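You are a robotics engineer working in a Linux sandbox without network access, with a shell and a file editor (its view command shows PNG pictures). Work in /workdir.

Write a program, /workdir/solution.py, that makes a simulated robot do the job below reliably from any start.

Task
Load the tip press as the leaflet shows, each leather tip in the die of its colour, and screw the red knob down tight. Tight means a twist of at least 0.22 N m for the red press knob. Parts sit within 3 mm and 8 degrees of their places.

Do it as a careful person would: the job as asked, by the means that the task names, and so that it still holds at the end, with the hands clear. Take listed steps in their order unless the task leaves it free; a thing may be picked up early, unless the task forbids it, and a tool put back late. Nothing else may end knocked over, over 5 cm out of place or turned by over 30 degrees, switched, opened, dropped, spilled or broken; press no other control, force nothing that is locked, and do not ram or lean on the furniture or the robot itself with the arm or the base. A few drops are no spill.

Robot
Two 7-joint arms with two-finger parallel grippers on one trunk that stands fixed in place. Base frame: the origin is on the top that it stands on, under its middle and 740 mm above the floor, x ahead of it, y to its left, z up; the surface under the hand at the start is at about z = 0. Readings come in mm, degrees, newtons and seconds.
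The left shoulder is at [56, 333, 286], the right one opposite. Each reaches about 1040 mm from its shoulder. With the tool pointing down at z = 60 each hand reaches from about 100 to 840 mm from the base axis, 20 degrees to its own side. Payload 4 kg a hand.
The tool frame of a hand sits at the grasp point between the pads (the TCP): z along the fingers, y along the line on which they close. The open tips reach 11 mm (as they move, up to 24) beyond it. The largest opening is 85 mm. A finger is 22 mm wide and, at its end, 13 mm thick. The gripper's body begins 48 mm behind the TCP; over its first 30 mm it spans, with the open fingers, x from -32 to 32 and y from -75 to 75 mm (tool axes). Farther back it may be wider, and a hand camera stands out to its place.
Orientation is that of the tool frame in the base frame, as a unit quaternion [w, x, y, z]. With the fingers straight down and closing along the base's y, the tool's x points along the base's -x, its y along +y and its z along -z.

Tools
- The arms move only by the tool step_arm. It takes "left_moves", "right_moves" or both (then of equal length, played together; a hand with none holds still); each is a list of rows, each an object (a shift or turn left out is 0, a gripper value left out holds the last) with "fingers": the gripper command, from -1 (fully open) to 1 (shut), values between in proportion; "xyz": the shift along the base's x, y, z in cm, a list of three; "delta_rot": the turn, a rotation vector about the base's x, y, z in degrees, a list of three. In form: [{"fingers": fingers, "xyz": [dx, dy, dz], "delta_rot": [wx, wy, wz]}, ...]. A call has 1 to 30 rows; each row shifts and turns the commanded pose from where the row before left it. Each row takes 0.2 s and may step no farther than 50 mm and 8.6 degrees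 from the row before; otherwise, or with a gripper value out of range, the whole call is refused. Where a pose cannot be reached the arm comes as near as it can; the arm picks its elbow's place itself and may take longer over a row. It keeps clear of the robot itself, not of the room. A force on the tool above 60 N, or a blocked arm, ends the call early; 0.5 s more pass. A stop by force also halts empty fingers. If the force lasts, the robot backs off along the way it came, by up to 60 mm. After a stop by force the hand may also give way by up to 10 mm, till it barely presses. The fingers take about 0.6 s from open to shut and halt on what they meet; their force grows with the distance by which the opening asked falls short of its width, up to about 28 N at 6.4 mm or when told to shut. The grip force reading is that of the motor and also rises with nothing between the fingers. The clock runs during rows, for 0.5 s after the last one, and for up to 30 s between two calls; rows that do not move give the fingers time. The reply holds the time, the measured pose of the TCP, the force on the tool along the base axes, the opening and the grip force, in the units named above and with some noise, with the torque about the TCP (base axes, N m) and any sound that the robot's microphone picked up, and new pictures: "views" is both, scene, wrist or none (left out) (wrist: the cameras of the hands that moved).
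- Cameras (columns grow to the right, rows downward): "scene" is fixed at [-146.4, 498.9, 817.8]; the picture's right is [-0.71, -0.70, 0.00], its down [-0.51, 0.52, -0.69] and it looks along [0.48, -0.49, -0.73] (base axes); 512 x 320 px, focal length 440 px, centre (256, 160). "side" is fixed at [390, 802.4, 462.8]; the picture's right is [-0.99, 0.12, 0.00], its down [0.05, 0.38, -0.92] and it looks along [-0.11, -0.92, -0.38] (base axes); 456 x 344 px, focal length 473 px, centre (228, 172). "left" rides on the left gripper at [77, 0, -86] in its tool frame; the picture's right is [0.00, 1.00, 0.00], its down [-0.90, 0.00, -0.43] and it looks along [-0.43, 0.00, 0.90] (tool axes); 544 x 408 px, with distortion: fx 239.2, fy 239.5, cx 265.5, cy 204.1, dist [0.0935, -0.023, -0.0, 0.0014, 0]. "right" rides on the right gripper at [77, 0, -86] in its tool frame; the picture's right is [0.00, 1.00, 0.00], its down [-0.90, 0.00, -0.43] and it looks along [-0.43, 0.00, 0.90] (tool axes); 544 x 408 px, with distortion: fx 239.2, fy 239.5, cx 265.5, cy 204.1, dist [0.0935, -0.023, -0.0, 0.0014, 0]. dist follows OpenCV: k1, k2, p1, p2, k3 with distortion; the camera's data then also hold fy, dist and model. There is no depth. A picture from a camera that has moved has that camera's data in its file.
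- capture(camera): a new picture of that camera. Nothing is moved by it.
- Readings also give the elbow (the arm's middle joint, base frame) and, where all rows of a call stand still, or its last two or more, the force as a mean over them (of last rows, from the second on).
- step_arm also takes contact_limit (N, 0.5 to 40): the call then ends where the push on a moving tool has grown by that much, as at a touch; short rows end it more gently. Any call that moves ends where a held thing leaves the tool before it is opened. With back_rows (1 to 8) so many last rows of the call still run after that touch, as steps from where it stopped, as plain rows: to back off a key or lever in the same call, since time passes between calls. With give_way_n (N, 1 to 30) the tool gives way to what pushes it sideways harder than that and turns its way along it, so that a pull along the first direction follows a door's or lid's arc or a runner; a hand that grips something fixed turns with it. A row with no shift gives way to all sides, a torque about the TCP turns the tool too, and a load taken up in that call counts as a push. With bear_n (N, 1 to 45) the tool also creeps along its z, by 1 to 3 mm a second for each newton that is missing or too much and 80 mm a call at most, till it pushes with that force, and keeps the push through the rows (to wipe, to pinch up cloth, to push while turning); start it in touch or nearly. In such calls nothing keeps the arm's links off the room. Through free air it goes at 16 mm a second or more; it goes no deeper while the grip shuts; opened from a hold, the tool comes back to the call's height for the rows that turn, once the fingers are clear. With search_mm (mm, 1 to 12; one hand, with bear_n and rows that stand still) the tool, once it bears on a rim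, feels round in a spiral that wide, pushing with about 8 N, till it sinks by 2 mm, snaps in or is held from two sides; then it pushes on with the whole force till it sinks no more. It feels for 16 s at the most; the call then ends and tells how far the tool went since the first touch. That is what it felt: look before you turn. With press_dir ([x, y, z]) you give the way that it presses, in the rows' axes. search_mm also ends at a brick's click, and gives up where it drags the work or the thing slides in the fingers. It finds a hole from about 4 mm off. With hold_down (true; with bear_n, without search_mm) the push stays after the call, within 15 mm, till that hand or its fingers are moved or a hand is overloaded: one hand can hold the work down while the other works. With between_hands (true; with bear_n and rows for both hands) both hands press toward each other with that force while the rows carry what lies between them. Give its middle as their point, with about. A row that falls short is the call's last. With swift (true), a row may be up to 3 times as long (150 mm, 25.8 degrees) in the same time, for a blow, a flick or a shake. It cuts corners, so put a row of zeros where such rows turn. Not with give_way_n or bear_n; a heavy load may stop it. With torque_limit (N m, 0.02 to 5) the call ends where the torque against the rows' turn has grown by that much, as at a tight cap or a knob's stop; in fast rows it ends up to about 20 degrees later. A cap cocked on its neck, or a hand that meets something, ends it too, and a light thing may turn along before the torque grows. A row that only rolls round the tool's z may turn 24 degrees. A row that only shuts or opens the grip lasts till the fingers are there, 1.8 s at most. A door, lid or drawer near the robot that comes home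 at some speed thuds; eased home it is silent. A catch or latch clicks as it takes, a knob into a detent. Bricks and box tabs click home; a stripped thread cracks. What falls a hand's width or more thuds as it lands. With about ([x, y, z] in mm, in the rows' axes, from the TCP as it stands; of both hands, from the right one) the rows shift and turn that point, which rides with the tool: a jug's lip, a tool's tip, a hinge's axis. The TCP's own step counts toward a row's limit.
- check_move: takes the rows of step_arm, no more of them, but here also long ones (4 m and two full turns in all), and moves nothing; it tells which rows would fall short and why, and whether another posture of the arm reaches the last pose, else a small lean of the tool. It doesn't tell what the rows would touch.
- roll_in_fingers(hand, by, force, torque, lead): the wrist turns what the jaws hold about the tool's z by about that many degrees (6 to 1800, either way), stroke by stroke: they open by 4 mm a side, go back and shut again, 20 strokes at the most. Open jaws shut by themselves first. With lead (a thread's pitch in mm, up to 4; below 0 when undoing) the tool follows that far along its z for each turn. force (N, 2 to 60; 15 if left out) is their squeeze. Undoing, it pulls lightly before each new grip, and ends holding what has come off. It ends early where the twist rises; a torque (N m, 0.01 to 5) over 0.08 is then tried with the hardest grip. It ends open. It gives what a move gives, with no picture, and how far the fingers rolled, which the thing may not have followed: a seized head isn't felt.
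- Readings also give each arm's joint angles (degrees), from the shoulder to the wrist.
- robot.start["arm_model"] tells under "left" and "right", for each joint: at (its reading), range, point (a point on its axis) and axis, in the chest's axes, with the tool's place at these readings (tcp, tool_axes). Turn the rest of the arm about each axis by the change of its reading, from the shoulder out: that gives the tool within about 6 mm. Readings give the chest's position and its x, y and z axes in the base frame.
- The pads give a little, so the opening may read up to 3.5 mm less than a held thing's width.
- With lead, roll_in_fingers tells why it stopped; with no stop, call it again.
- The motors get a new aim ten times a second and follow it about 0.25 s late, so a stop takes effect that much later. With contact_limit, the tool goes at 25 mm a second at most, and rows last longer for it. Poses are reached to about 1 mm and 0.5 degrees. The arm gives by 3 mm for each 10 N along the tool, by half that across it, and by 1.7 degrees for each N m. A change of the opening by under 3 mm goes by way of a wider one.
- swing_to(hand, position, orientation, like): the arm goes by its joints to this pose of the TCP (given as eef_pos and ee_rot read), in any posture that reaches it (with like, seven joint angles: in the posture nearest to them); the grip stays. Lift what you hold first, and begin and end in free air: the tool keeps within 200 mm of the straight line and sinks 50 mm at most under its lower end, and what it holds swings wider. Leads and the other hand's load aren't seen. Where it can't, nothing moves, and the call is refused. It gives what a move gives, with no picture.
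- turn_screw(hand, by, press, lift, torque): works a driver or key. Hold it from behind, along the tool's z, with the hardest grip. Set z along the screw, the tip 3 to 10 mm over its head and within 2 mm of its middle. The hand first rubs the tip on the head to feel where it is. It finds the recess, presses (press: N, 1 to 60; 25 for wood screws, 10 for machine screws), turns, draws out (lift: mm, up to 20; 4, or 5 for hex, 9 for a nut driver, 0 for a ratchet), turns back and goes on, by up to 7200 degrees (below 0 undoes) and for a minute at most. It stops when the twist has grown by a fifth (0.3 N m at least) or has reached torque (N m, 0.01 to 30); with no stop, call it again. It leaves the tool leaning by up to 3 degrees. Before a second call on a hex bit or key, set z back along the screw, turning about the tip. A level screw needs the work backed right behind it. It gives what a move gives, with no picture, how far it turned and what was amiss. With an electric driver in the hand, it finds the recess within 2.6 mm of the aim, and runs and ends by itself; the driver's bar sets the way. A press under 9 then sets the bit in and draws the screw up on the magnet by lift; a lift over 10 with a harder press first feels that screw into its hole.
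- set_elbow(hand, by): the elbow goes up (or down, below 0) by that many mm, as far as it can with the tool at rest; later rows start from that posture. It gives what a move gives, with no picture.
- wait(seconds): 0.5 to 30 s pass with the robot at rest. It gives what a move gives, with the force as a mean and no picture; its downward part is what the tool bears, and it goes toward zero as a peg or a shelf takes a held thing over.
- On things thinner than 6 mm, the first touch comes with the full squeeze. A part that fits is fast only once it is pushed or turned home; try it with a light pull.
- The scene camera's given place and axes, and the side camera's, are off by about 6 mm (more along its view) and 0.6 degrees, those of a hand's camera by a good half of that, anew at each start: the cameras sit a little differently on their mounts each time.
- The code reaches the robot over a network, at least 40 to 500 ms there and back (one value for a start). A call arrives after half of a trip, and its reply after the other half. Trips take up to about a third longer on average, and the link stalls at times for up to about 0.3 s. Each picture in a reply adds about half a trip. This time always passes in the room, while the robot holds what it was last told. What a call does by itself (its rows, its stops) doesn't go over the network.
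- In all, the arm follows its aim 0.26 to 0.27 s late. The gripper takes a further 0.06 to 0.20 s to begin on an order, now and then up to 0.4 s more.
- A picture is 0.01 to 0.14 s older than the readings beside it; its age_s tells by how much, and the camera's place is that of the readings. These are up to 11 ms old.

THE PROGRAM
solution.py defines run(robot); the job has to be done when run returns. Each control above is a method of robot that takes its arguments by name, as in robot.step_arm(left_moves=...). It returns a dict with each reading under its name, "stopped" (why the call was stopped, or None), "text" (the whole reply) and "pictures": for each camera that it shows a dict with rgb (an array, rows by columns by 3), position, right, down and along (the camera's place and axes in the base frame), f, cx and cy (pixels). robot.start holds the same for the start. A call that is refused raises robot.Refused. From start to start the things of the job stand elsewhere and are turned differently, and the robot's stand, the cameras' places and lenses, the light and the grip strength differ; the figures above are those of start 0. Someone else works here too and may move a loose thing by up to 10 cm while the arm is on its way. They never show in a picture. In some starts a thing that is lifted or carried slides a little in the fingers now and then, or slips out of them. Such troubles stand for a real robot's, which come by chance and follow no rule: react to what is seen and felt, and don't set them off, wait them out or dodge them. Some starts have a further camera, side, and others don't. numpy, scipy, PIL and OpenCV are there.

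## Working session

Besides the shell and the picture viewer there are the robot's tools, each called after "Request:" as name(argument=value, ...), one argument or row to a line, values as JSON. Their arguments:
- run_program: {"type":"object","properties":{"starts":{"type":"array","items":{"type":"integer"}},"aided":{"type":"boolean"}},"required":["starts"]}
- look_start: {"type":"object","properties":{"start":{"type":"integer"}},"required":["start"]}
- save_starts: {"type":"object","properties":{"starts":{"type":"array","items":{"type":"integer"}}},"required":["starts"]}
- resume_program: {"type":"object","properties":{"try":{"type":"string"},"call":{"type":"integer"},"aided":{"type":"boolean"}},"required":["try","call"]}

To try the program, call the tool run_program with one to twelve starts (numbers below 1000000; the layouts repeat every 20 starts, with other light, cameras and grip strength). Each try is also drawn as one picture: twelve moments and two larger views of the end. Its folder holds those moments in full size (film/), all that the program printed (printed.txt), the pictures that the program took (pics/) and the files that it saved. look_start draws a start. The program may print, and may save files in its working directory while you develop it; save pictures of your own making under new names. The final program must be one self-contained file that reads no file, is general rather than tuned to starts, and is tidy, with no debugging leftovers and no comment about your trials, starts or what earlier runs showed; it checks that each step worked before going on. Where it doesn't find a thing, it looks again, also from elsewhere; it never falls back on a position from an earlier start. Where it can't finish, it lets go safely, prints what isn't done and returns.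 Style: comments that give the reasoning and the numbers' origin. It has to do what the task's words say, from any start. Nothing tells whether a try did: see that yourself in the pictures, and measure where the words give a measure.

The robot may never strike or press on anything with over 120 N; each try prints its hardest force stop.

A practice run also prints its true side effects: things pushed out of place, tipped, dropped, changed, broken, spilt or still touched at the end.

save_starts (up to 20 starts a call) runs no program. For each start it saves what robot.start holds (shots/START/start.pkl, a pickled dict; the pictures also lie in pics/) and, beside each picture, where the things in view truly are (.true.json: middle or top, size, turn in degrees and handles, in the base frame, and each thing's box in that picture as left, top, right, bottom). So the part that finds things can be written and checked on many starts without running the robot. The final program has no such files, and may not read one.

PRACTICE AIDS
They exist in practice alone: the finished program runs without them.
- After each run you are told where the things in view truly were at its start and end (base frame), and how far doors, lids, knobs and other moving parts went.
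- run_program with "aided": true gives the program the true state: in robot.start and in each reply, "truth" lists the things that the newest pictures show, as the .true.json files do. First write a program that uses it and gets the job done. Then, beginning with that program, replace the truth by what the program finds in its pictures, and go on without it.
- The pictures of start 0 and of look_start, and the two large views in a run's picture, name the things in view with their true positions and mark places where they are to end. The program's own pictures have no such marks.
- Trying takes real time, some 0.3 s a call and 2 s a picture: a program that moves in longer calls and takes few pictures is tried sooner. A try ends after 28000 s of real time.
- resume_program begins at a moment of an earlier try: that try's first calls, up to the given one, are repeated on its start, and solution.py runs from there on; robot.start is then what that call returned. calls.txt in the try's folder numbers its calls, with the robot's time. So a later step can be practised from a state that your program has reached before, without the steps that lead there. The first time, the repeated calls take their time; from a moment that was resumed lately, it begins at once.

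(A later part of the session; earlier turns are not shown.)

```bash
cd /workdir; cat src/60_job.py
```

```text
# ---------------------------------------------------------------------------------------------
# The job
# ---------------------------------------------------------------------------------------------

# Tool places (for the left hand; mirrored for the right) and leans that overlook the table from
# above the stud's height and short of the leaflet.
SURVEY = [((357, 250, 230), 0), ((357, 50, 230), 0), ((263, 60, 210), 25), ((263, 230, 210), 25)]


ATTEMPTS = 16  # for each step; setting a part aside to grip it anew and checking a seat count too
AWKWARD = 7.0  # what it is worth, in the planner's costs, not to have to set a part aside first
TOUCH = 3.0  # N: well over the force reading's noise, and under the 7 N that slide the base
HOVER = 14.0  # the last look is taken from this high over a mouth
FUNNEL = 3.0  # the mouths are chamfered by this much: a part sinks 1 mm less for each mm it is off
PUSHES = 10  # to find a mouth's middle
TORQUE = 0.3  # N m: the 0.22 asked for, with a margin for the reading's noise
PITCH = 1.25  # of an M8 thread


class Job:
    def __init__(self, robot):
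        readings = dict(robot.start)
        self.arms = [Arm(robot, side, readings) for side in ("left", "right")]
        self.scene = Scene()
        self.planner = GraspPlanner(self.scene)
        self.seats = []
        self.unchecked = []  # seats that may have gained or lost their part since they were last looked at
        self.dropped_over = []  # places where a part has left the fingers
        self.out_of_reach = []  # places of parts for which there was no grasp
        self.base_known = self.tight = False

    # ---- getting about

    def unfold(self):
        """Bring both hands to rest, the outer one first, and their elbows up."""
        arms = sorted(self.arms, key=lambda arm: -arm.sign * arm.place[1])
        for arm in arms:
            arm.line(arm.place + [-40, 0, max(0, 340 - arm.place[2])], arm.axes, 30)
        for arm in arms:
            arm.line(*arm.rest_pose, 40)
            arm.swing(*arm.rest_pose)

    def rest(self, arm):
        place, axes = arm.rest_pose
        if length(arm.place - place) > 20:
            self.planner.travel(arm, place, axes)
        if abs(arm.read("joint angles")[2]) > 15:
            arm.swing(place, axes)

    def travel(self, arm, place, axes):
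        """Move one hand, with the other out of the way."""
        for other in self.arms:
            if other is not arm:
                self.rest(other)
        self.planner.travel(arm, place, axes)

    # ---- looking

    def look_at(self, target, distance, arms=None, **options):
        arm, place, axes = self.planner.viewpoint(arms or self.arms, target, distance, **options)
        self.travel(arm, place, axes)
        return arm, self.look_round(arm)

    @staticmethod
    def look_round(arm):
        """A picture of the room, with as little of the hand in the way as can be."""
        if arm.opening < 80 and not arm.held:
            arm.grip(85)
        view = arm.look()
        if arm.held:
            view.blank(arm.holding().world(1.2 * arm.held.shape.bounds))
        return view

    def look_twice(self, target, but=None):
        """Two views from different sides; the first is from high enough to allow for surprises."""
        arm, first = self.look_at(target, 220, but=but)
        return [first, self.look_at(target, 175, [arm], leans=(-15, 0, 15), earlier=[first], but=but)[1]]

    def overview(self):
        views = []
        for arm, (place, lean) in itertools.product(self.arms, SURVEY):
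            self.travel(arm, np.multiply(place, [1.0, arm.sign, 1.0]), tool_axes(arm.sign * 5.0, lean))
            views.append(self.look_round(arm))
        for arm in self.arms:
            arm.mount.balance([view for view in views if view.mount is arm.mount])
        return views

    def circle_base(self, arm):
        """Views of the base from all round; turning about two axes shows how the camera is mounted."""
        views = []
        for lean, distance in ((0, 250), (-20, 230), (20, 250), (-20, 260), (0, 210)):
            target = self.scene.base.world(DIE_TOP * UP)
            views.append(self.look_at(target, distance, [arm], leans=(lean, lean / 2), earlier=views, but=self.scene.base)[1])
        return views

    def survey(self):
        """Find everything, and measure the base and the cameras' mounts together."""
        scene = self.scene
        views = self.overview()
        scene.base = None
        scene.find_fixtures(views)
        if not (scene.base and scene.leaflet):
            raise Setback("the base and the leaflet were not both seen")
        close = [view for arm in self.arms[::-1] for view in self.circle_base(arm)]
        things = [thing for thing in (scene.base, scene.board) if thing]
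        fit(things, views + close, [LOOSE, FLAT][:len(things)], (10, 8, 6, 4, 3, 2, 1.5, 1.5),
            [scene.stand, scene.leaflet, *scene.fitted()], calibrate=True)
        if scene.base.support < SUPPORTED:
            raise Setback("the base could not be measured")
        fit([scene.leaflet], views + close, [FLAT], others=things)
        self.seats = self.seats or scene.seats(close)
        scene.find_parts(views + close)
        self.base_known = True

    def follow_base(self, views, others=()):
        """Take up how far the base has slid, if it is still about where it was."""
        base = self.scene.base.copy()
        fit([base], views, [FLAT], (5, 3, 2, 1.5), [*self.scene.things(self.scene.base), *others])
        if base.support < 0.35:
            self.base_known = False
            raise Setback("the base is not where it was")
        self.scene.base.place, self.scene.base.axes = base.place, base.axes

    def examine(self, place, name):
        """Look closely at a place; gives the part of that name that lies there, if one does."""
        views = self.look_twice(place)
        # Wide enough to show where a part went that was moved by 100 mm.
        self.scene.find_parts(views, (place[:2], (135, 135)))
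        there = [part for part in self.scene.loose if length((part.middle - place)[:2]) < 30]
        self.scene.loose = [part for part in self.scene.loose if part not in there or part.support > SUPPORTED or part.name != name]
        return next((part for part in there if part.name == name and part.support > SUPPORTED), None)

    def searches(self):
        """Ever wider searches for a part that is not where it was thought to be; yields after each."""
        while self.dropped_over:
            self.examine(self.dropped_over.pop(), None)
        yield
        self.scene.find_parts(self.overview())
        yield
        places = table_grid(150.0, (340, 75), (300, 525)).reshape(-1, 3)
        for place in sorted(places, key=lambda place: length(place - self.scene.base.place)):
            if min(self.scene.leaflet.distance(place), self.scene.stand.distance(place)) > 10:
                self.examine(place, None)
                yield

    def locate(self, name):
        """A loose part of this name, seen from close by just now."""
        for _ in self.searches():
            for _ in range(5):
                named = [part for part in self.scene.loose
                         if part.name == name and all(length(part.middle - place) > 10 for place in self.out_of_reach)]
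                if not named:
                    break
                # What lies on the press goes first, since it is in the way; then the surest.
                likeliest = max(named, key=lambda part: part.support + (self.scene.base.distance(part.middle) < 25))
                part = self.examine(likeliest.middle, name)
                if part:
                    return part
        raise Setback(f"no {name} can be seen")

    def measure_held(self, arm, view):
        """Fit the held part to the picture: first as it was gripped, then as if it had slid."""
        if not arm.has_part():
            raise Setback(f"the {arm.held.name} has left the fingers")
        spin = 10 if arm.held.shape is KNOB else 0.3
        firm, slid = (arm.holding(view.tool_place, view.tool_axes) for _ in range(2))
        fit([firm], [view], [[3, 2, 0.1, 0.3, 0.5, spin]], (4, 3, 2, 1.5), frame=view.tool_axes)
        fit([slid], [view], [[6, 1, 0.1, 0.3, 0.5, spin]], (12, 9, 6, 4, 3, 2, 1.5), frame=view.tool_axes)
        part = slid if slid.support > firm.support + 0.15 else firm
        if part.support > 0.3:
            arm.held.place, arm.held.axes = (part.place - view.tool_place) @ view.tool_axes, view.tool_axes.T @ part.axes
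        return part

    # ---- handling

    @staticmethod
    def move(arm, place, axes, step=15.0, **options):
        stopped = arm.line(place, axes, step, **options)
        if stopped:
            raise Setback(f"the {arm.side} hand was stopped: {stopped}")

    def reach_round(self, arm, place, axes, way_in):
        """Bring the open fingers round a part; the last 30 mm, the parts' height, by feel.

        Each stretch starts from the measured pose, which takes out what the joints' friction left."""
        self.move(arm, place + 30 * way_in, axes)
        for height, step in ((7, 4), (3, 2), (0, 1.5)):
            self.move(arm, place + height * way_in, axes, step, contact_limit=TOUCH + 1)

    def pick(self, part, grasp):
        arm = grasp.arm
        place, axes = grasp.pose(part)
        arm.grip(grasp.width + SPARE)
        self.travel(arm, place + APPROACH * UP, axes)
        fit([part], [arm.look()], [FLAT], (5, 3, 2, 1.5), self.scene.things(part))
        if part.seen > 30 and part.support < 0.35:
            raise Setback(f"the {part.name} is no longer where it was")
        place, axes = grasp.pose(part)
        self.planner.failed.append((arm, place, axes))  # unless it turns out well
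        self.reach_round(arm, place, axes, UP)
        arm.grip(0)
        arm.held_width = grasp.width
        if not arm.has_part():
            width = arm.opening
            arm.grip(grasp.width + SPARE)
            raise Setback(f"the fingers shut to {width:.1f} mm, not on a {part.name}")
        self.planner.failed.pop()
        self.scene.loose.remove(part)
        # Shutting centres the part along y; along x and z it stays where it lay.
        arm.held = grasp.held
        arm.held.place += (place - arm.place) @ axes * [1, 0, 1]
        self.move(arm, place + APPROACH * UP, axes, 10)

    def let_go(self, arm, way_out):
        part = arm.holding()
        arm.grip(arm.opening + SPARE / 2 + 1)
        arm.held = None
        self.scene.loose.insert(0, part)
        place = arm.place + way_out
        # The robot stops once if it notices only now that the part is gone.
        if arm.line(place, arm.axes, 10):
            self.move(arm, place, arm.axes, 10)

    def set_aside(self, arm, lean):
        """Put the held part down on free ground."""
        self.measure_held(arm, arm.look())
        place, axes = self.planner.free_pose(self.arms, arm, lean)
        self.travel(arm, place + APPROACH * UP, axes)
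        arm.line(place + 8 * UP, axes, 4, contact_limit=TOUCH)
        arm.line(place - 1.5 * UP, axes, 1, contact_limit=TOUCH)
        if not arm.has_part():
            raise Setback(f"the {arm.held.name} has left the fingers")
        self.let_go(arm, APPROACH * UP)

    def insert(self, arm, seat):
        """Take the held part into its seat's mouth, and let it go there."""
        base = self.scene.base
        costs = self.planner.seat_costs(arm, seat, arm.held, arm.held_width)
        if not np.isfinite(costs.min()):
            raise Setback(f"the {seat.name} cannot be seated as it is held")

        def pose(offset):
            return seat_pose(base, seat, arm.held, YAWS[np.argmin(costs)], offset)

        def feel(start, reach):
            """Let the part down till it touches, and bear on it till it sinks no more; gives where it is then."""
            arm.settle(*pose(start), within=0.4, contact_limit=TOUCH)
            touched = arm.line(*pose(start - reach * UP), 1, contact_limit=TOUCH)
            for _ in range(8 if touched and arm.has_part() else 0):
                before = arm.place
                arm.rows([{"xyz": [0, 0, 0]}] * 6, bear_n=TOUCH + 1, press_dir=(-base.axis).tolist())
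                if not 1 < (before - arm.place) @ base.axis < 40 or not arm.has_part():
                    break
            if not arm.has_part():
                raise Setback(f"the {seat.name} has left the fingers")
            if not touched:
                # The base is gone, or a part that should lie underneath is missing.
                self.doubt(self.scene.filled)
                self.move(arm, *pose(APPROACH * UP), 10)
                raise Setback(f"the {seat.name} met nothing where it should rest")
            return base.local(arm.holding().place) - seat.mouth

        # Part and mouth are measured in the same picture, so the camera's errors cancel.
        self.travel(arm, *pose(APPROACH * UP))
        self.doubt([seat])
        beside = 8 * unit(seat.mouth * [1, 1, 0] + 1e-3 * X)
        for offset in (HOVER * UP, HOVER * UP + beside):
            view = arm.look()
            self.follow_base([view], [self.measure_held(arm, view)])
            self.move(arm, *pose(offset), 4, contact_limit=TOUCH + 1)
        # Pictures give heights to 2 mm only, too coarse to tell a part in the mouth from one on the
        # rim, which would wedge when let go. So the rim's height is felt first.
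        rim = feel(beside + 9 * UP, 15)[2]
        spots = table_grid(0.25, (0, 0), (6, 6)).reshape(-1, 3)
        misfit = 2 * np.log1p(length(spots) ** 2)  # of each spot, as the mouth's true middle
        for _ in range(PUSHES):
            self.move(arm, arm.place + 3 * base.axis, arm.axes)
            at = feel(spots[np.argmin(misfit)] + (rim + 2) * UP, seat.depth + 6)
            depth = rim - at[2]
            if depth > min(seat.depth - 2, FUNNEL + 1):
                return self.let_go(arm, (depth + APPROACH) * base.axis)
            # The depth tells how far off the middle is, and the funnel's side pushes toward it.
            off, push = spots - at * [1, 1, 0], arm.read("mean force") @ base.axes
            misfit += np.minimum((np.maximum(FUNNEL - length(off), 0) - depth) ** 2 / 0.2, 6) - (depth > 0.5) * unit(off) @ push
            self.move(arm, arm.place + depth * base.axis, arm.axes)
        raise Setback(f"the {seat.name} does not go in")

    def tip_in_die(self, seat):
        """Look straight into a die: an empty one shows its steel floor."""
        base = self.scene.base
        views = [self.look_at(base.world(seat.mouth), 190, leans=(27, 15), but=base)[1]]
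        self.follow_base(views)
        around = heading(np.arange(0, 360, 15.0))
        floor = colours_of(base.world(seat.place + np.vstack([2 * around, 4 * around])), views, [base])
        rim = colours_of(base.world(seat.mouth + 10 * around), views, [base])
        if not len(floor) or not len(rim):
            raise Setback(f"the die for the {seat.name} cannot be seen into")
        # In ln G, leather is 0.2 to 0.6 darker than its die's rim, and steel 0.4 to 0.8 brighter.
        return f"{colour_name(floor)} tip" == seat.name and np.median(floor[:, 0]) < np.median(rim[:, 0]) + 0.2

    def seated(self, seat):
        """Look whether the seat has its part."""
        scene = self.scene
        meant = seat.part(scene.base)
        scene.loose = [part for part in scene.loose if length((part.middle - meant.middle)[:2]) > 8]
        if seat.shape is TIP:
            return self.tip_in_die(seat)
        views = self.look_twice(meant.middle + meant.shape.height / 2 * UP, but=scene.base)
        self.follow_base(views, [meant])
        meant = seat.part(scene.base)
        # The part may have stuck anywhere between the mouth and the seat.
        rises = np.arange(0, seat.mouth[2] - seat.place[2] + 1, 4)
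        guesses = [Thing(seat.shape, meant.place + rise * meant.axis, meant.axes @ turn(spin * UP), seat.name)
                   for rise in rises for spin in ((0, 15, 30) if seat.shape is KNOB else (0,))]
        part = best_fit(guesses, views, LOOSE, scene.things())
        off = meant.local(part.place)
        highest = seat.mouth[2] - seat.place[2] - seat.depth + 4
        if part.support < SUPPORTED:
            return False
        # The die or the stud sets its place exactly; the limits only allow for the fit's errors.
        if length(off[:2]) < 6 and -4 < off[2] < highest and angle_between(part.axis, meant.axis) < 14:
            return True
        scene.loose.insert(0, part)
        return False

    def doubt(self, seats):
        """Have the seats looked at again, but for those whose part lies under another."""
        for seat in seats:
            top = self.scene.base.world(seat.place + (seat.shape.height + 2) * UP)
            if seat not in self.unchecked and all(part.distance(top) > 0 for part in self.scene.fitted()):
                self.unchecked.append(seat)

    def check(self, seat):
        filled = self.scene.filled
        if seat in filled:
            filled.remove(seat)
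        seated = self.seated(seat)
        self.unchecked.remove(seat)
        if not seated:
            raise Setback(f"the {seat.name} is not in its seat")
        filled.append(seat)

    def fill(self, seat):
        """One attempt at a seat: take its part there or, if it lies badly, set it aside more upright."""
        part = self.locate(seat.name)
        grasp = tilt_cost(part.shape, angle_between(part.axis, UP)) < 3.5 and self.planner.grasp(self.arms, part, seat)
        if not grasp or grasp.cost > AWKWARD:
            aside = self.planner.grasp(self.arms, part)
            if aside and (not grasp or aside.cost + AWKWARD < grasp.cost):
                self.pick(part, aside)
                return self.set_aside(aside.arm, aside.lean)
        if not grasp:
            self.out_of_reach.append(part.middle)
            raise Setback(f"no hand can grip the {part.name} at {np.round(part.middle)}")
        self.pick(part, grasp)
        self.insert(grasp.arm, seat)

    def measure_knob(self, views):
        """The knob on the stud, and how far it is above its seat."""
        seat, base = self.seats[-1], self.scene.base
        meant = seat.part(base)
        guesses = [Thing(KNOB, meant.place + rise * meant.axis, meant.axes @ turn(spin * UP), "knob")
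                   for rise in (0, 4, 8) for spin in (0, 15, 30)]
        knob = best_fit(guesses, views, LOOSE, [thing for thing in self.scene.things() if thing.shape is not KNOB])
        if knob.support < SUPPORTED:
            self.scene.filled.remove(seat)
            raise Setback("the knob is not on the stud")
        return knob, meant.local(knob.place)[2]

    def tighten(self):
        """One attempt at screwing the knob down; gives whether it is tight."""
        base, seat = self.scene.base, self.seats[-1]
        views = self.look_twice(base.world(seat.place + KNOB.height * UP), but=base)
        self.follow_base(views)
        rise = self.measure_knob(views)[1]
        pinch = PINCHES[KNOB][0]
        held = Thing(KNOB, (finger_reach(pinch.width) + 8) * UP, tool_axes(0.0))
        height = seat.place[2] + rise - seat.mouth[2]
        # A stroke turns the hand by up to 150 degrees, so it needs room all round.
        options = []
        for arm in self.arms:
            places, axes = seat_pose(base, seat, held, YAWS, height * UP)
            costs = np.minimum(self.planner.costs(arm, places, axes, 60, 2.0, APPROACH * base.axis), 99)
            middling = np.abs(arm.kinematics.solve(places, axes)[0][:, 6]) / 60
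            options += [(cost, arm, yaw) for cost, yaw in zip(costs + middling + np.percentile(costs, 75), YAWS)]
        cost, arm, yaw = min(options, key=lambda option: option[0])
        if cost > 99:
            raise Setback("no hand has room to turn the knob")
        arm.grip(pinch.width + 20)
        self.travel(arm, *seat_pose(base, seat, held, yaw, (height + APPROACH) * UP))
        self.follow_base([arm.look()])
        self.reach_round(arm, *seat_pose(base, seat, held, yaw, height * UP), base.axis)
        # 8 mm of thread take six turns; twelve allow for slip.
        for _ in range(6):
            stopped = arm.call("roll_in_fingers", hand=arm.side, by=720, force=15, torque=TORQUE, lead=PITCH)
            if stopped:
                break
        self.move(arm, arm.place + APPROACH * base.axis, arm.axes, 10)
        views = self.look_twice(base.world(seat.place + KNOB.height * UP), but=base)
        self.follow_base(views)
        rise = self.measure_knob(views)[1]
        if "torque asked for" not in (stopped or "") or rise > 2:
            raise Setback(f"the knob stands {rise:.1f} mm above the plate; turning ended with: {stopped}")
        return True

    # ---- the whole job

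    def recover(self):
        """After a setback: back off, find the base if it is lost, and empty the hands."""
        for arm in self.arms:
            if arm.place[2] < 170:
                arm.line(arm.place + 30 * UP, arm.axes, 10, contact_limit=15)
            if arm.held:
                arm.grip(0)
            if arm.held and not arm.has_part():
                under = arm.holding().middle * [1, 1, 0]
                self.dropped_over.append(under + (self.scene.ground(under)[0] + 5) * UP)
                arm.held = None
                if self.scene.base.distance(under) < 60:  # it may have knocked others out
                    self.doubt([seat for seat in self.scene.filled if seat.shape is not TIP])
        if not self.base_known:
            self.survey()
        for arm in self.arms:
            if arm.held:
                self.set_aside(arm, min(range(-45, 46, 15), key=lambda lean: -(tool_axes(0.0, lean) @ arm.held.axis)[2]))

    def work(self):
        """Do the next open step till all are done, or till one has used up its attempts."""
        self.unfold()
        attempts, upset = {}, False
        while not self.tight:
            seat = next((seat for seat in self.seats if seat not in self.scene.filled), None)
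            attempts[seat] = attempts.get(seat, 0) + 1
            if attempts[seat] > ATTEMPTS:
                return
            try:
                if upset:
                    self.recover()
                    upset = False
                if not self.base_known:
                    self.survey()
                elif self.unchecked:
                    self.check(self.unchecked[0])
                elif seat:
                    self.fill(seat)
                elif self.seats and len(self.scene.filled) == len(self.seats):
                    self.tight = self.tighten()
            except Setback as setback:
                print(f"Setback: {setback}.")
                upset = True

    def finish(self):
        """Put down what is held, take the hands clear and say how things stand."""
        try:
            if not self.tight and self.seats:
                self.base_known = True
                self.recover()
            for arm in self.arms:
                self.rest(arm)
        except Setback as setback:
            print(f"The hands could not be cleared: {setback}.")
        missing = [seat.name for seat in self.seats if seat not in self.scene.filled] if self.seats else ["all parts"]
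        print("Done: the press is loaded and its knob is tight." if self.tight else
              f"Not done: {', '.join(missing) or 'nothing'} still to be put in, and the knob is not tight.")
```

```bash
cd /workdir; cat src/55_grasp.py src/50_plan.py
```

```text
# ---------------------------------------------------------------------------------------------
# Planning: how to grip a part and where to let it go
# ---------------------------------------------------------------------------------------------

APPROACH = 45.0  # the hand stops this far short of a part or a mouth to look
SPARE = 14.0  # the fingers open this much wider than the part on the way in, and half of it to let go
FLOOR = 3.0  # they stay this far off the ground
YAWS = np.arange(0.0, 360, 15)
# Where on the pad the middle of a grip may lie: across it (the pad is 22 mm wide) and back from its end.
ACROSS, BACK = (a.ravel() for a in np.meshgrid(np.arange(-10.0, 11), np.arange(-2.5, 10)))
# The best spot may be blocked by a neighbour, so each of these zones of the pad gets its chance.
ZONES = [across & back for across in (ACROSS < -6, abs(ACROSS) <= 6, ACROSS > 6) for back in (BACK < 1, BACK > 1)]


class Pinch:
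    """A way to grip a shape: by the wall between two heights, or else by its two ends.

    To go to its seat, the fingers have to stay `clear` above the part's underside."""

    def __init__(self, width, low, high, clear=None, ends=False):
        self.width, self.middle, self.clear = width, (low + high) / 2 * UP, clear
        if ends:
            self.touch = 4 * heading(np.arange(0, 360, 40.0))
            self.turns = np.concatenate([turn(np.outer(YAWS, UP)) @ turn(side * X) for side in (90, -90)])
        else:
            self.touch = np.outer(np.linspace(low, high, 17), UP) - self.middle
            self.turns = tool_axes(*(a.ravel() for a in np.meshgrid(YAWS, YAWS)))

    def fingers_over(self, shape, turns, down):
        """How far the finger tips stay above the part's lowest point, for each turn of the tool (in
        the part's frame) and each spot on the pad; down is given in the tool frame."""
        down = np.broadcast_to(down, (len(turns), 3))
        lowest = ((shape.points - self.middle) @ turns @ down[..., None]).max(1)
        corner = np.abs(down[:, :2]) @ [11, (self.width + SPARE) / 2 + 13]
        return lowest - (corner[:, None] - ACROSS * down[:, :1] + BACK * down[:, 2:])

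    def looseness(self, turns):
        """A cost for how little of the part lies between the pads, for each turn and spot."""
        touch = (self.touch @ turns)[:, None]
        share = np.mean((np.abs(touch[..., 0] + ACROSS[:, None]) <= 11) & (touch[..., 2] <= BACK[:, None]), -1)
        return np.where(share > 0.4, 3 * (1 - share) + (ACROSS / 7) ** 2 + np.abs(BACK - 7) / 30, np.inf)


PINCHES = {TIP: [Pinch(14, 0, 8, clear=4.45), Pinch(8, 0, 8, ends=True)],
           PLUNGER: [Pinch(19, 17.5, 28, clear=12), Pinch(14, 0, 9), Pinch(28, 0, 28, ends=True)],
           PLATE: [Pinch(25.6, 6.7, 20, clear=9.5), Pinch(78, 0, 6.7)],
           KNOB: [Pinch(38, 9, 21, clear=7)]}


class Grasp:
    """An arm, the part as it is to lie in the tool frame, and the lean for setting it aside."""

    def __init__(self, arm, held, width, lean):
        self.arm, self.held, self.width, self.lean = arm, held, width, lean
        self.cost = np.inf

    def pose(self, part):
        axes = part.axes @ self.held.axes.T
        return part.place - axes @ self.held.place, axes


def seat_pose(base, seat, held, yaw, offset):
    """The tool pose (or poses, for many yaws) that holds the part upright on the base, with its
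    underside that far from the seat's mouth (in the base's frame)."""
    closing = unit(Y - held.axis[1] * held.axis)
    axes = base.axes @ turn(np.multiply.outer(yaw, UP)) @ np.array([np.cross(closing, held.axis), closing, held.axis])
    return base.world(seat.mouth + offset) - axes @ held.place, axes


def tilt_cost(shape, tilt):
    """How bad it is to let a part go at this tilt: it rights itself from up to 35 degrees, lies
    down gently near 90, stays overturned near 180, and topples from the angles between."""
    tilt = np.minimum(tilt, 180 - tilt) if shape is TIP else tilt  # both faces of a tip are alike
    return np.interp(tilt, [0, 35, 45, 70, 80, 100, 110, 170, 180], [0, 3.5, 9, 9, 6, 6, 9, 13, 11])


class GraspPlanner(Planner):
    def seat_costs(self, arm, seat, held, width):
        """How awkward it is to seat the held part, for each of the YAWS."""
        base = self.scene.base
        places, axes = seat_pose(base, seat, held, YAWS, (FLOOR - seat.depth) * UP)
        cost = self.costs(arm, places, axes, min(85, width + SPARE / 2), 2.0, (APPROACH + seat.depth) * base.axis)
        if seat.mouth[:2].any():  # the stud should not hide the die from the camera
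            stud, mouth = Thing(Shape(9, Tube(12, DIE_TOP + 10, STUD_TOP)), base.place, base.axes), base.world(seat.mouth)
            cost += [2 * stud.hides(mouth[None], eye)[0] for eye in places + axes @ CAMERA_PLACE]
        return cost

    def grips(self, part, pinch, to_seat):
        """The grips of one kind with the tool at most 55 degrees off the vertical, each with the
        best spots on the pad and lean for letting go, as (cost, held part, lean)."""
        turns = pinch.turns[(part.axes @ pinch.turns)[:, 2, 2] < -np.cos(np.radians(55))]
        upright = turns[:, 2]  # the part's axis in the tool frame
        cost = pinch.looseness(turns)
        cost[pinch.fingers_over(part.shape, turns, -(part.axes @ turns)[:, 2]) < FLOOR] = np.inf
        if part.shape is KNOB:  # by two flats rather than by two corners
            cost += np.sin(4 * np.arctan2(turns[:, :1, 1], turns[:, 1:2, 1])) ** 2
        leans = np.arange(-45.0, 46, 15)
        if to_seat:
            cost[pinch.fingers_over(part.shape, turns, -upright) < pinch.clear] = np.inf
            costs = (cost + angle_between(upright, -UP)[:, None] / 12)[:, None]
        else:
            costs = np.stack([cost + tilt_cost(part.shape, angle_between(upright, -down))[:, None] + abs(lean) / 60
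                              + np.maximum(0, FLOOR - pinch.fingers_over(part.shape, turns, down)) / 3
                              for lean, down in zip(leans, -tool_axes(0 * leans, leans)[:, 2])], 1)
        grips = []
        for (turned, cost), zone in itertools.product(zip(turns, costs), ZONES):
            lean, spot = np.unravel_index(np.argmin(np.where(zone, cost, np.inf)), cost.shape)
            middle = np.array([ACROSS[spot], 0, finger_reach(pinch.width) - BACK[spot]])
            if zone[spot] and np.isfinite(cost[lean, spot]):
                grips.append((cost[lean, spot], Thing(part.shape, middle - pinch.middle @ turned, turned.T, part.name), leans[lean]))
        return grips

    def grasp(self, arms, part, seat=None):
        """The best grasp that takes the part to the seat or, with none, sets it aside more upright."""
        best, least = None, np.inf
        for pinch in PINCHES[part.shape][:1 if seat else None]:
            grips = sorted(self.grips(part, pinch, seat), key=lambda grip: grip[0])
            opening = min(85, pinch.width + SPARE)
            seating = {}
            for first, arm in itertools.product(range(0, len(grips), 24), arms):
                # A pose near the ground adds 1 at the least, so later grips cannot do better.
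                if grips[first][0] + 1 > least:
                    break
                costs, helds, leans = zip(*grips[first:first + 24])
                grasps = [Grasp(arm, held, pinch.width, lean) for held, lean in zip(helds, leans)]
                places, axes = map(np.array, zip(*(grasp.pose(part) for grasp in grasps)))
                # The fingers reach farther as they shut.
                places += axes[:, :, 2] * (finger_reach(pinch.width) - finger_reach(opening))
                costs = np.add(costs, self.costs(arm, places, axes, opening, 2.0, APPROACH * UP))
                for grasp, cost in zip(grasps, costs):
                    if seat and cost < least:
                        key = (arm, *np.round([*grasp.held.axis, *grasp.held.place], 1))
                        if key not in seating:
                            seating[key] = self.seat_costs(arm, seat, grasp.held, pinch.width).min()
                        cost += seating[key] / 2
                    if cost < least:
                        best, least, grasp.cost = grasp, cost, cost
        return best

    def free_pose(self, arms, arm, lean):
        """A pose that sets the held part on level ground, where either hand can take it again."""
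        spots = table_grid(30.0, (285, 0), (165, 300)).reshape(-1, 3)
        around = spots[:, None] + 45 * heading(np.arange(0, 360, 30.0))
        height = self.scene.ground(around)[0]
        spots[:, 2] = height[:, 0]
        room = np.min([thing.distance(spots) - 40 * (thing.shape in (LEAFLET, STAND)) for thing in self.scene.things(self.scene.board)], 0)
        from_shoulder = np.minimum(*(length(spots[:, :2] - [56, side * 333]) for side in (1, -1)))
        cost = (np.maximum(0, 80 - room) / 8 + 3 * (np.ptp(height, axis=1) > 0.5) + np.maximum(0, 290 - from_shoulder) / 20
                + length(spots - arm.place)[:] / 300)
        best = np.argsort(cost)[:12]
        axes = np.tile(tool_axes(YAWS, lean + 0 * YAWS), (len(best), 1, 1))
        part, pads = arm.held.world(arm.held.shape.points), gripper_pieces(arm.opening)[0]
        lift = max(-(part @ axes[0, 2]).min(), FLOOR - (pads @ axes[0, 2]).min())
        places = np.repeat(spots[best], len(YAWS), 0) - (axes @ arm.held.middle) * [1, 1, 0] + lift * UP
        costs = np.repeat(cost[best], len(YAWS)) + self.costs(arm, places, axes, min(85, arm.opening + SPARE), 2.0, APPROACH * UP)
        tops = axes @ arm.held.axis
        if 45 < angle_between(tops[0], UP) < 150:
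            # It will lie on its side. To stand it up, a hand must then lean over its top end.
            yaws = np.degrees(np.arctan2(tops[:, 1], tops[:, 0]))
            over = np.repeat(spots[best], len(YAWS), 0) + 25 * heading(yaws) + 35 * UP
            costs += np.min([self.costs(hand, over, tool_axes(yaws + flip, lean + 0 * yaws), 35, 2.0, APPROACH * UP)
                             for hand in arms for flip, lean in ((0, 45), (180, -45))], 0).clip(0, 9)
        if not np.isfinite(costs.min()):
            raise Setback(f"there is no room to set the {arm.held.name} down")
        return places[np.argmin(costs)], axes[np.argmin(costs)]


# ---------------------------------------------------------------------------------------------
# Planning: where a hand can go and look from
# ---------------------------------------------------------------------------------------------

ROOMY = 30.0  # more clearance than this is not worth computing


def clearance(things, places, axes, opening, held=None):
    """For each tool pose, the least gap between the hand and the table or any of the things."""
    pieces = [*gripper_pieces(opening), HAND_BACK] + ([held.world(held.shape.points[::3])] if held else [])
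    # The pads' size is given; the links and the back of the hand are known only to a few mm.
    doubts = np.repeat([0, 1.5, 3, 0, 1.5, 3, 3, 5, 0][:len(pieces)], [len(piece) for piece in pieces])
    points = np.float32(np.vstack(pieces)) @ np.float32(axes).swapaxes(1, 2) + np.float32(places)[:, None]
    gaps = np.minimum((points[..., 2] - doubts).min(1), ROOMY)
    for thing in things:
        corners = thing.world(thing.shape.bounds)
        near = np.all((points > corners.min(0) - ROOMY) & (points < corners.max(0) + ROOMY), -1)
        pose, point = np.nonzero(near)
        np.minimum.at(gaps, pose, thing.distance(points[near]) - doubts[point] - 3 * (thing.shape is LEAFLET))
    return gaps


class Planner:
    """Rates tool poses against the scene and the arms' reach, and takes a hand from pose to pose."""

    def __init__(self, scene):
        self.scene = scene
        self.failed = []  # (arm, place, axes) that turned out not to work, to be avoided

    def costs(self, arm, places, axes, opening, least_gap, way_in=None):
        """How awkward each pose is (inf: impossible). way_in is the shift from each pose to where
        the hand comes from in a straight line; that stretch has to be free as well."""
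        joints, room = arm.kinematics.solve(places, axes)
        shares = (0,) if way_in is None else (0, 0.2, 0.55, 1)
        gaps = np.full((len(shares), len(places)), ROOMY)
        for gap, share in zip(gaps, shares):
            ok = np.flatnonzero((room > 0.5) & (gaps.min(0) >= least_gap))
            if len(ok):
                moved = (places + share * way_in if share else places)[ok]
                gap[ok] = clearance(self.scene.things(), moved, axes[ok], opening)
                if share == 1:
                    further, further_room = arm.kinematics.solve(moved, axes[ok])
                    room[ok] = np.where(np.abs(further - joints[ok]).max(1) < 45, np.minimum(room[ok], further_room), -99)
        cost = (np.abs(joints - arm.read("joint angles")).max(1) / 200 + 2 * np.maximum(0, 1 - room / 8)
                + 1.5 * (np.maximum(0, 1 - (gaps[:2] - least_gap) / 6) ** 2).sum(0) + np.maximum(0, -arm.sign * places[:, 1] - 100) / 100)
        for other, place, turned in self.failed:
            alike = length(turn_vector(axes @ turned.T)) < 35
            cost += (1.5 + 2 * alike) * (length(places - place) < 60) * (other is arm)
        return np.where((room > 0.5) & (gaps.min(0) >= least_gap), cost, np.inf)

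    def routes(self, arm, place, axes):
        """Ways to a pose, lowest first: straight up, across and straight down.

        The way across is a straight line in the joints' angles, which keeps them within limits
        and goes round the shoulder; on a detour the arm is drawn in or stretched out halfway.
        In a corner or at arm's length, the way up or down may have to be nearer the open table."""
        start, middle = (arm.place, arm.axes), arm.rest_pose[0] * [1, 0.25, 1]
        for retreats, detour, level in itertools.product(((0, 0), (60, 0), (0, 80), (60, 80)), (0, 30, -30), (0, 120, 170, 230, 300)):
            feet = [end + retreat * unit((middle - end) * [1, 1, 0]) for end, retreat in zip((start[0], place), retreats)]
            ends = [foot + max(0, level - foot[2]) * UP for foot in feet]
            first, room_first = arm.kinematics.solve(ends[0][None], start[1][None], arm.read("joint angles"))
            last, room_last = arm.kinematics.solve(ends[1][None], axes[None])
            if room_first < -20 or room_last < 0:
                continue
            shares = np.linspace(0, 1, 200)[:, None]
            bulge = np.sin(np.pi * shares) * detour * [0, -0.6, 0, 1, 0, -0.4, 0]
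            places, turns, _, _ = arm.kinematics.forward(first + shares * (last - first) + bulge)
            places += (1 - shares) * (ends[0] - places[0]) + shares * (ends[1] - places[-1])
            # Keep a pose for about every 20 mm or 7 degrees.
            strides = np.maximum(length(np.diff(places, axis=0)) / 20, length(turn_vector(turns[1:] @ turns[:-1].swapaxes(1, 2))) / 6)
            keep = np.r_[np.diff(np.floor(np.cumsum(strides))) > 0, True]
            rise = [start, (feet[0], start[1]), (ends[0], start[1])]
            fall = [(ends[1], turns[-1]), (ends[1], axes), (feet[1], axes), (place, axes)]
            legs = [*(between(a, b, 20) for a, b in zip(rise, rise[1:])), (places[1:][keep], turns[1:][keep]),
                    *(between(a, b, 20) for a, b in zip(fall, fall[1:]))]
            yield np.vstack([leg[0] for leg in legs]), np.vstack([leg[1] for leg in legs])

    def travel(self, arm, place, axes):
        """Take the hand, and what it holds, to a pose in free air."""
        arm.untwist()
        things = self.scene.things()
        at_ends = clearance(things, np.array([arm.place, place]), np.array([arm.axes, axes]), arm.opening, arm.held)
        for places, turns in self.routes(arm, place, axes):
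            # 15 mm all the way, but for the stretch that leads out of or into a narrow place.
            needed = np.minimum.reduce([np.full(len(places), 15.0), at_ends[0] - 1 + length((places - arm.place)[:, :2]) / 4,
                                        at_ends[1] - 1 + length((places - place)[:, :2]) / 4])
            if np.all(clearance(things, places, turns, arm.opening, arm.held) >= needed) and arm.can_follow(places, turns):
                problem = arm.follow(places, turns)
                if not problem:
                    return arm.raise_elbow()
                break
        else:
            problem = "no way there is free"
        self.failed.append((arm, place, axes))
        raise Setback(f"the {arm.side} hand did not get to {np.round(place)}: {problem}")

    def viewpoint(self, arms, target, distance, leans=(0, -15, 15), earlier=(), but=None):
        """An arm and a pose from which the target shows between the open fingers, about that far
        from the camera and, if possible, from a direction 40 degrees off the earlier views'."""
        yaw, lean, far = (a.ravel() for a in np.meshgrid(np.arange(0.0, 360, 20), leans, [0, 50, 110]))
        axes = tool_axes(yaw, lean)
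        rays = axes @ turn(-27 * Y) @ UP
        eyes = target - rays * (distance + far)[:, None]
        places = eyes - axes @ CAMERA_PLACE
        cost = far / 50 + np.abs(lean - leans[0]) / 20
        for view in earlier:
            cost += 4 * np.maximum(0, 1 - angle_between(rays, target - view.eye) / 40)
            cost += 2 * np.maximum(0, 1 - angle_between(axes[:, :, 1], view.tool_axes[:, 1]) / 60)
        for thing in self.scene.things(but):
            if thing.distance(target) < 150 and thing.distance(target) > 2:
                cost += [5 * thing.hides(target[None], eye, min(8, thing.distance(target) - 1))[0] for eye in eyes]
        costs = np.array([cost + self.costs(arm, places, axes, 85, 18) for arm in arms])
        which, best = np.unravel_index(np.argmin(costs), costs.shape)
        if not np.isfinite(costs[which, best]):
            raise Setback(f"no hand can look at {np.round(target)}")
        return arms[which], places[best], axes[best]
```

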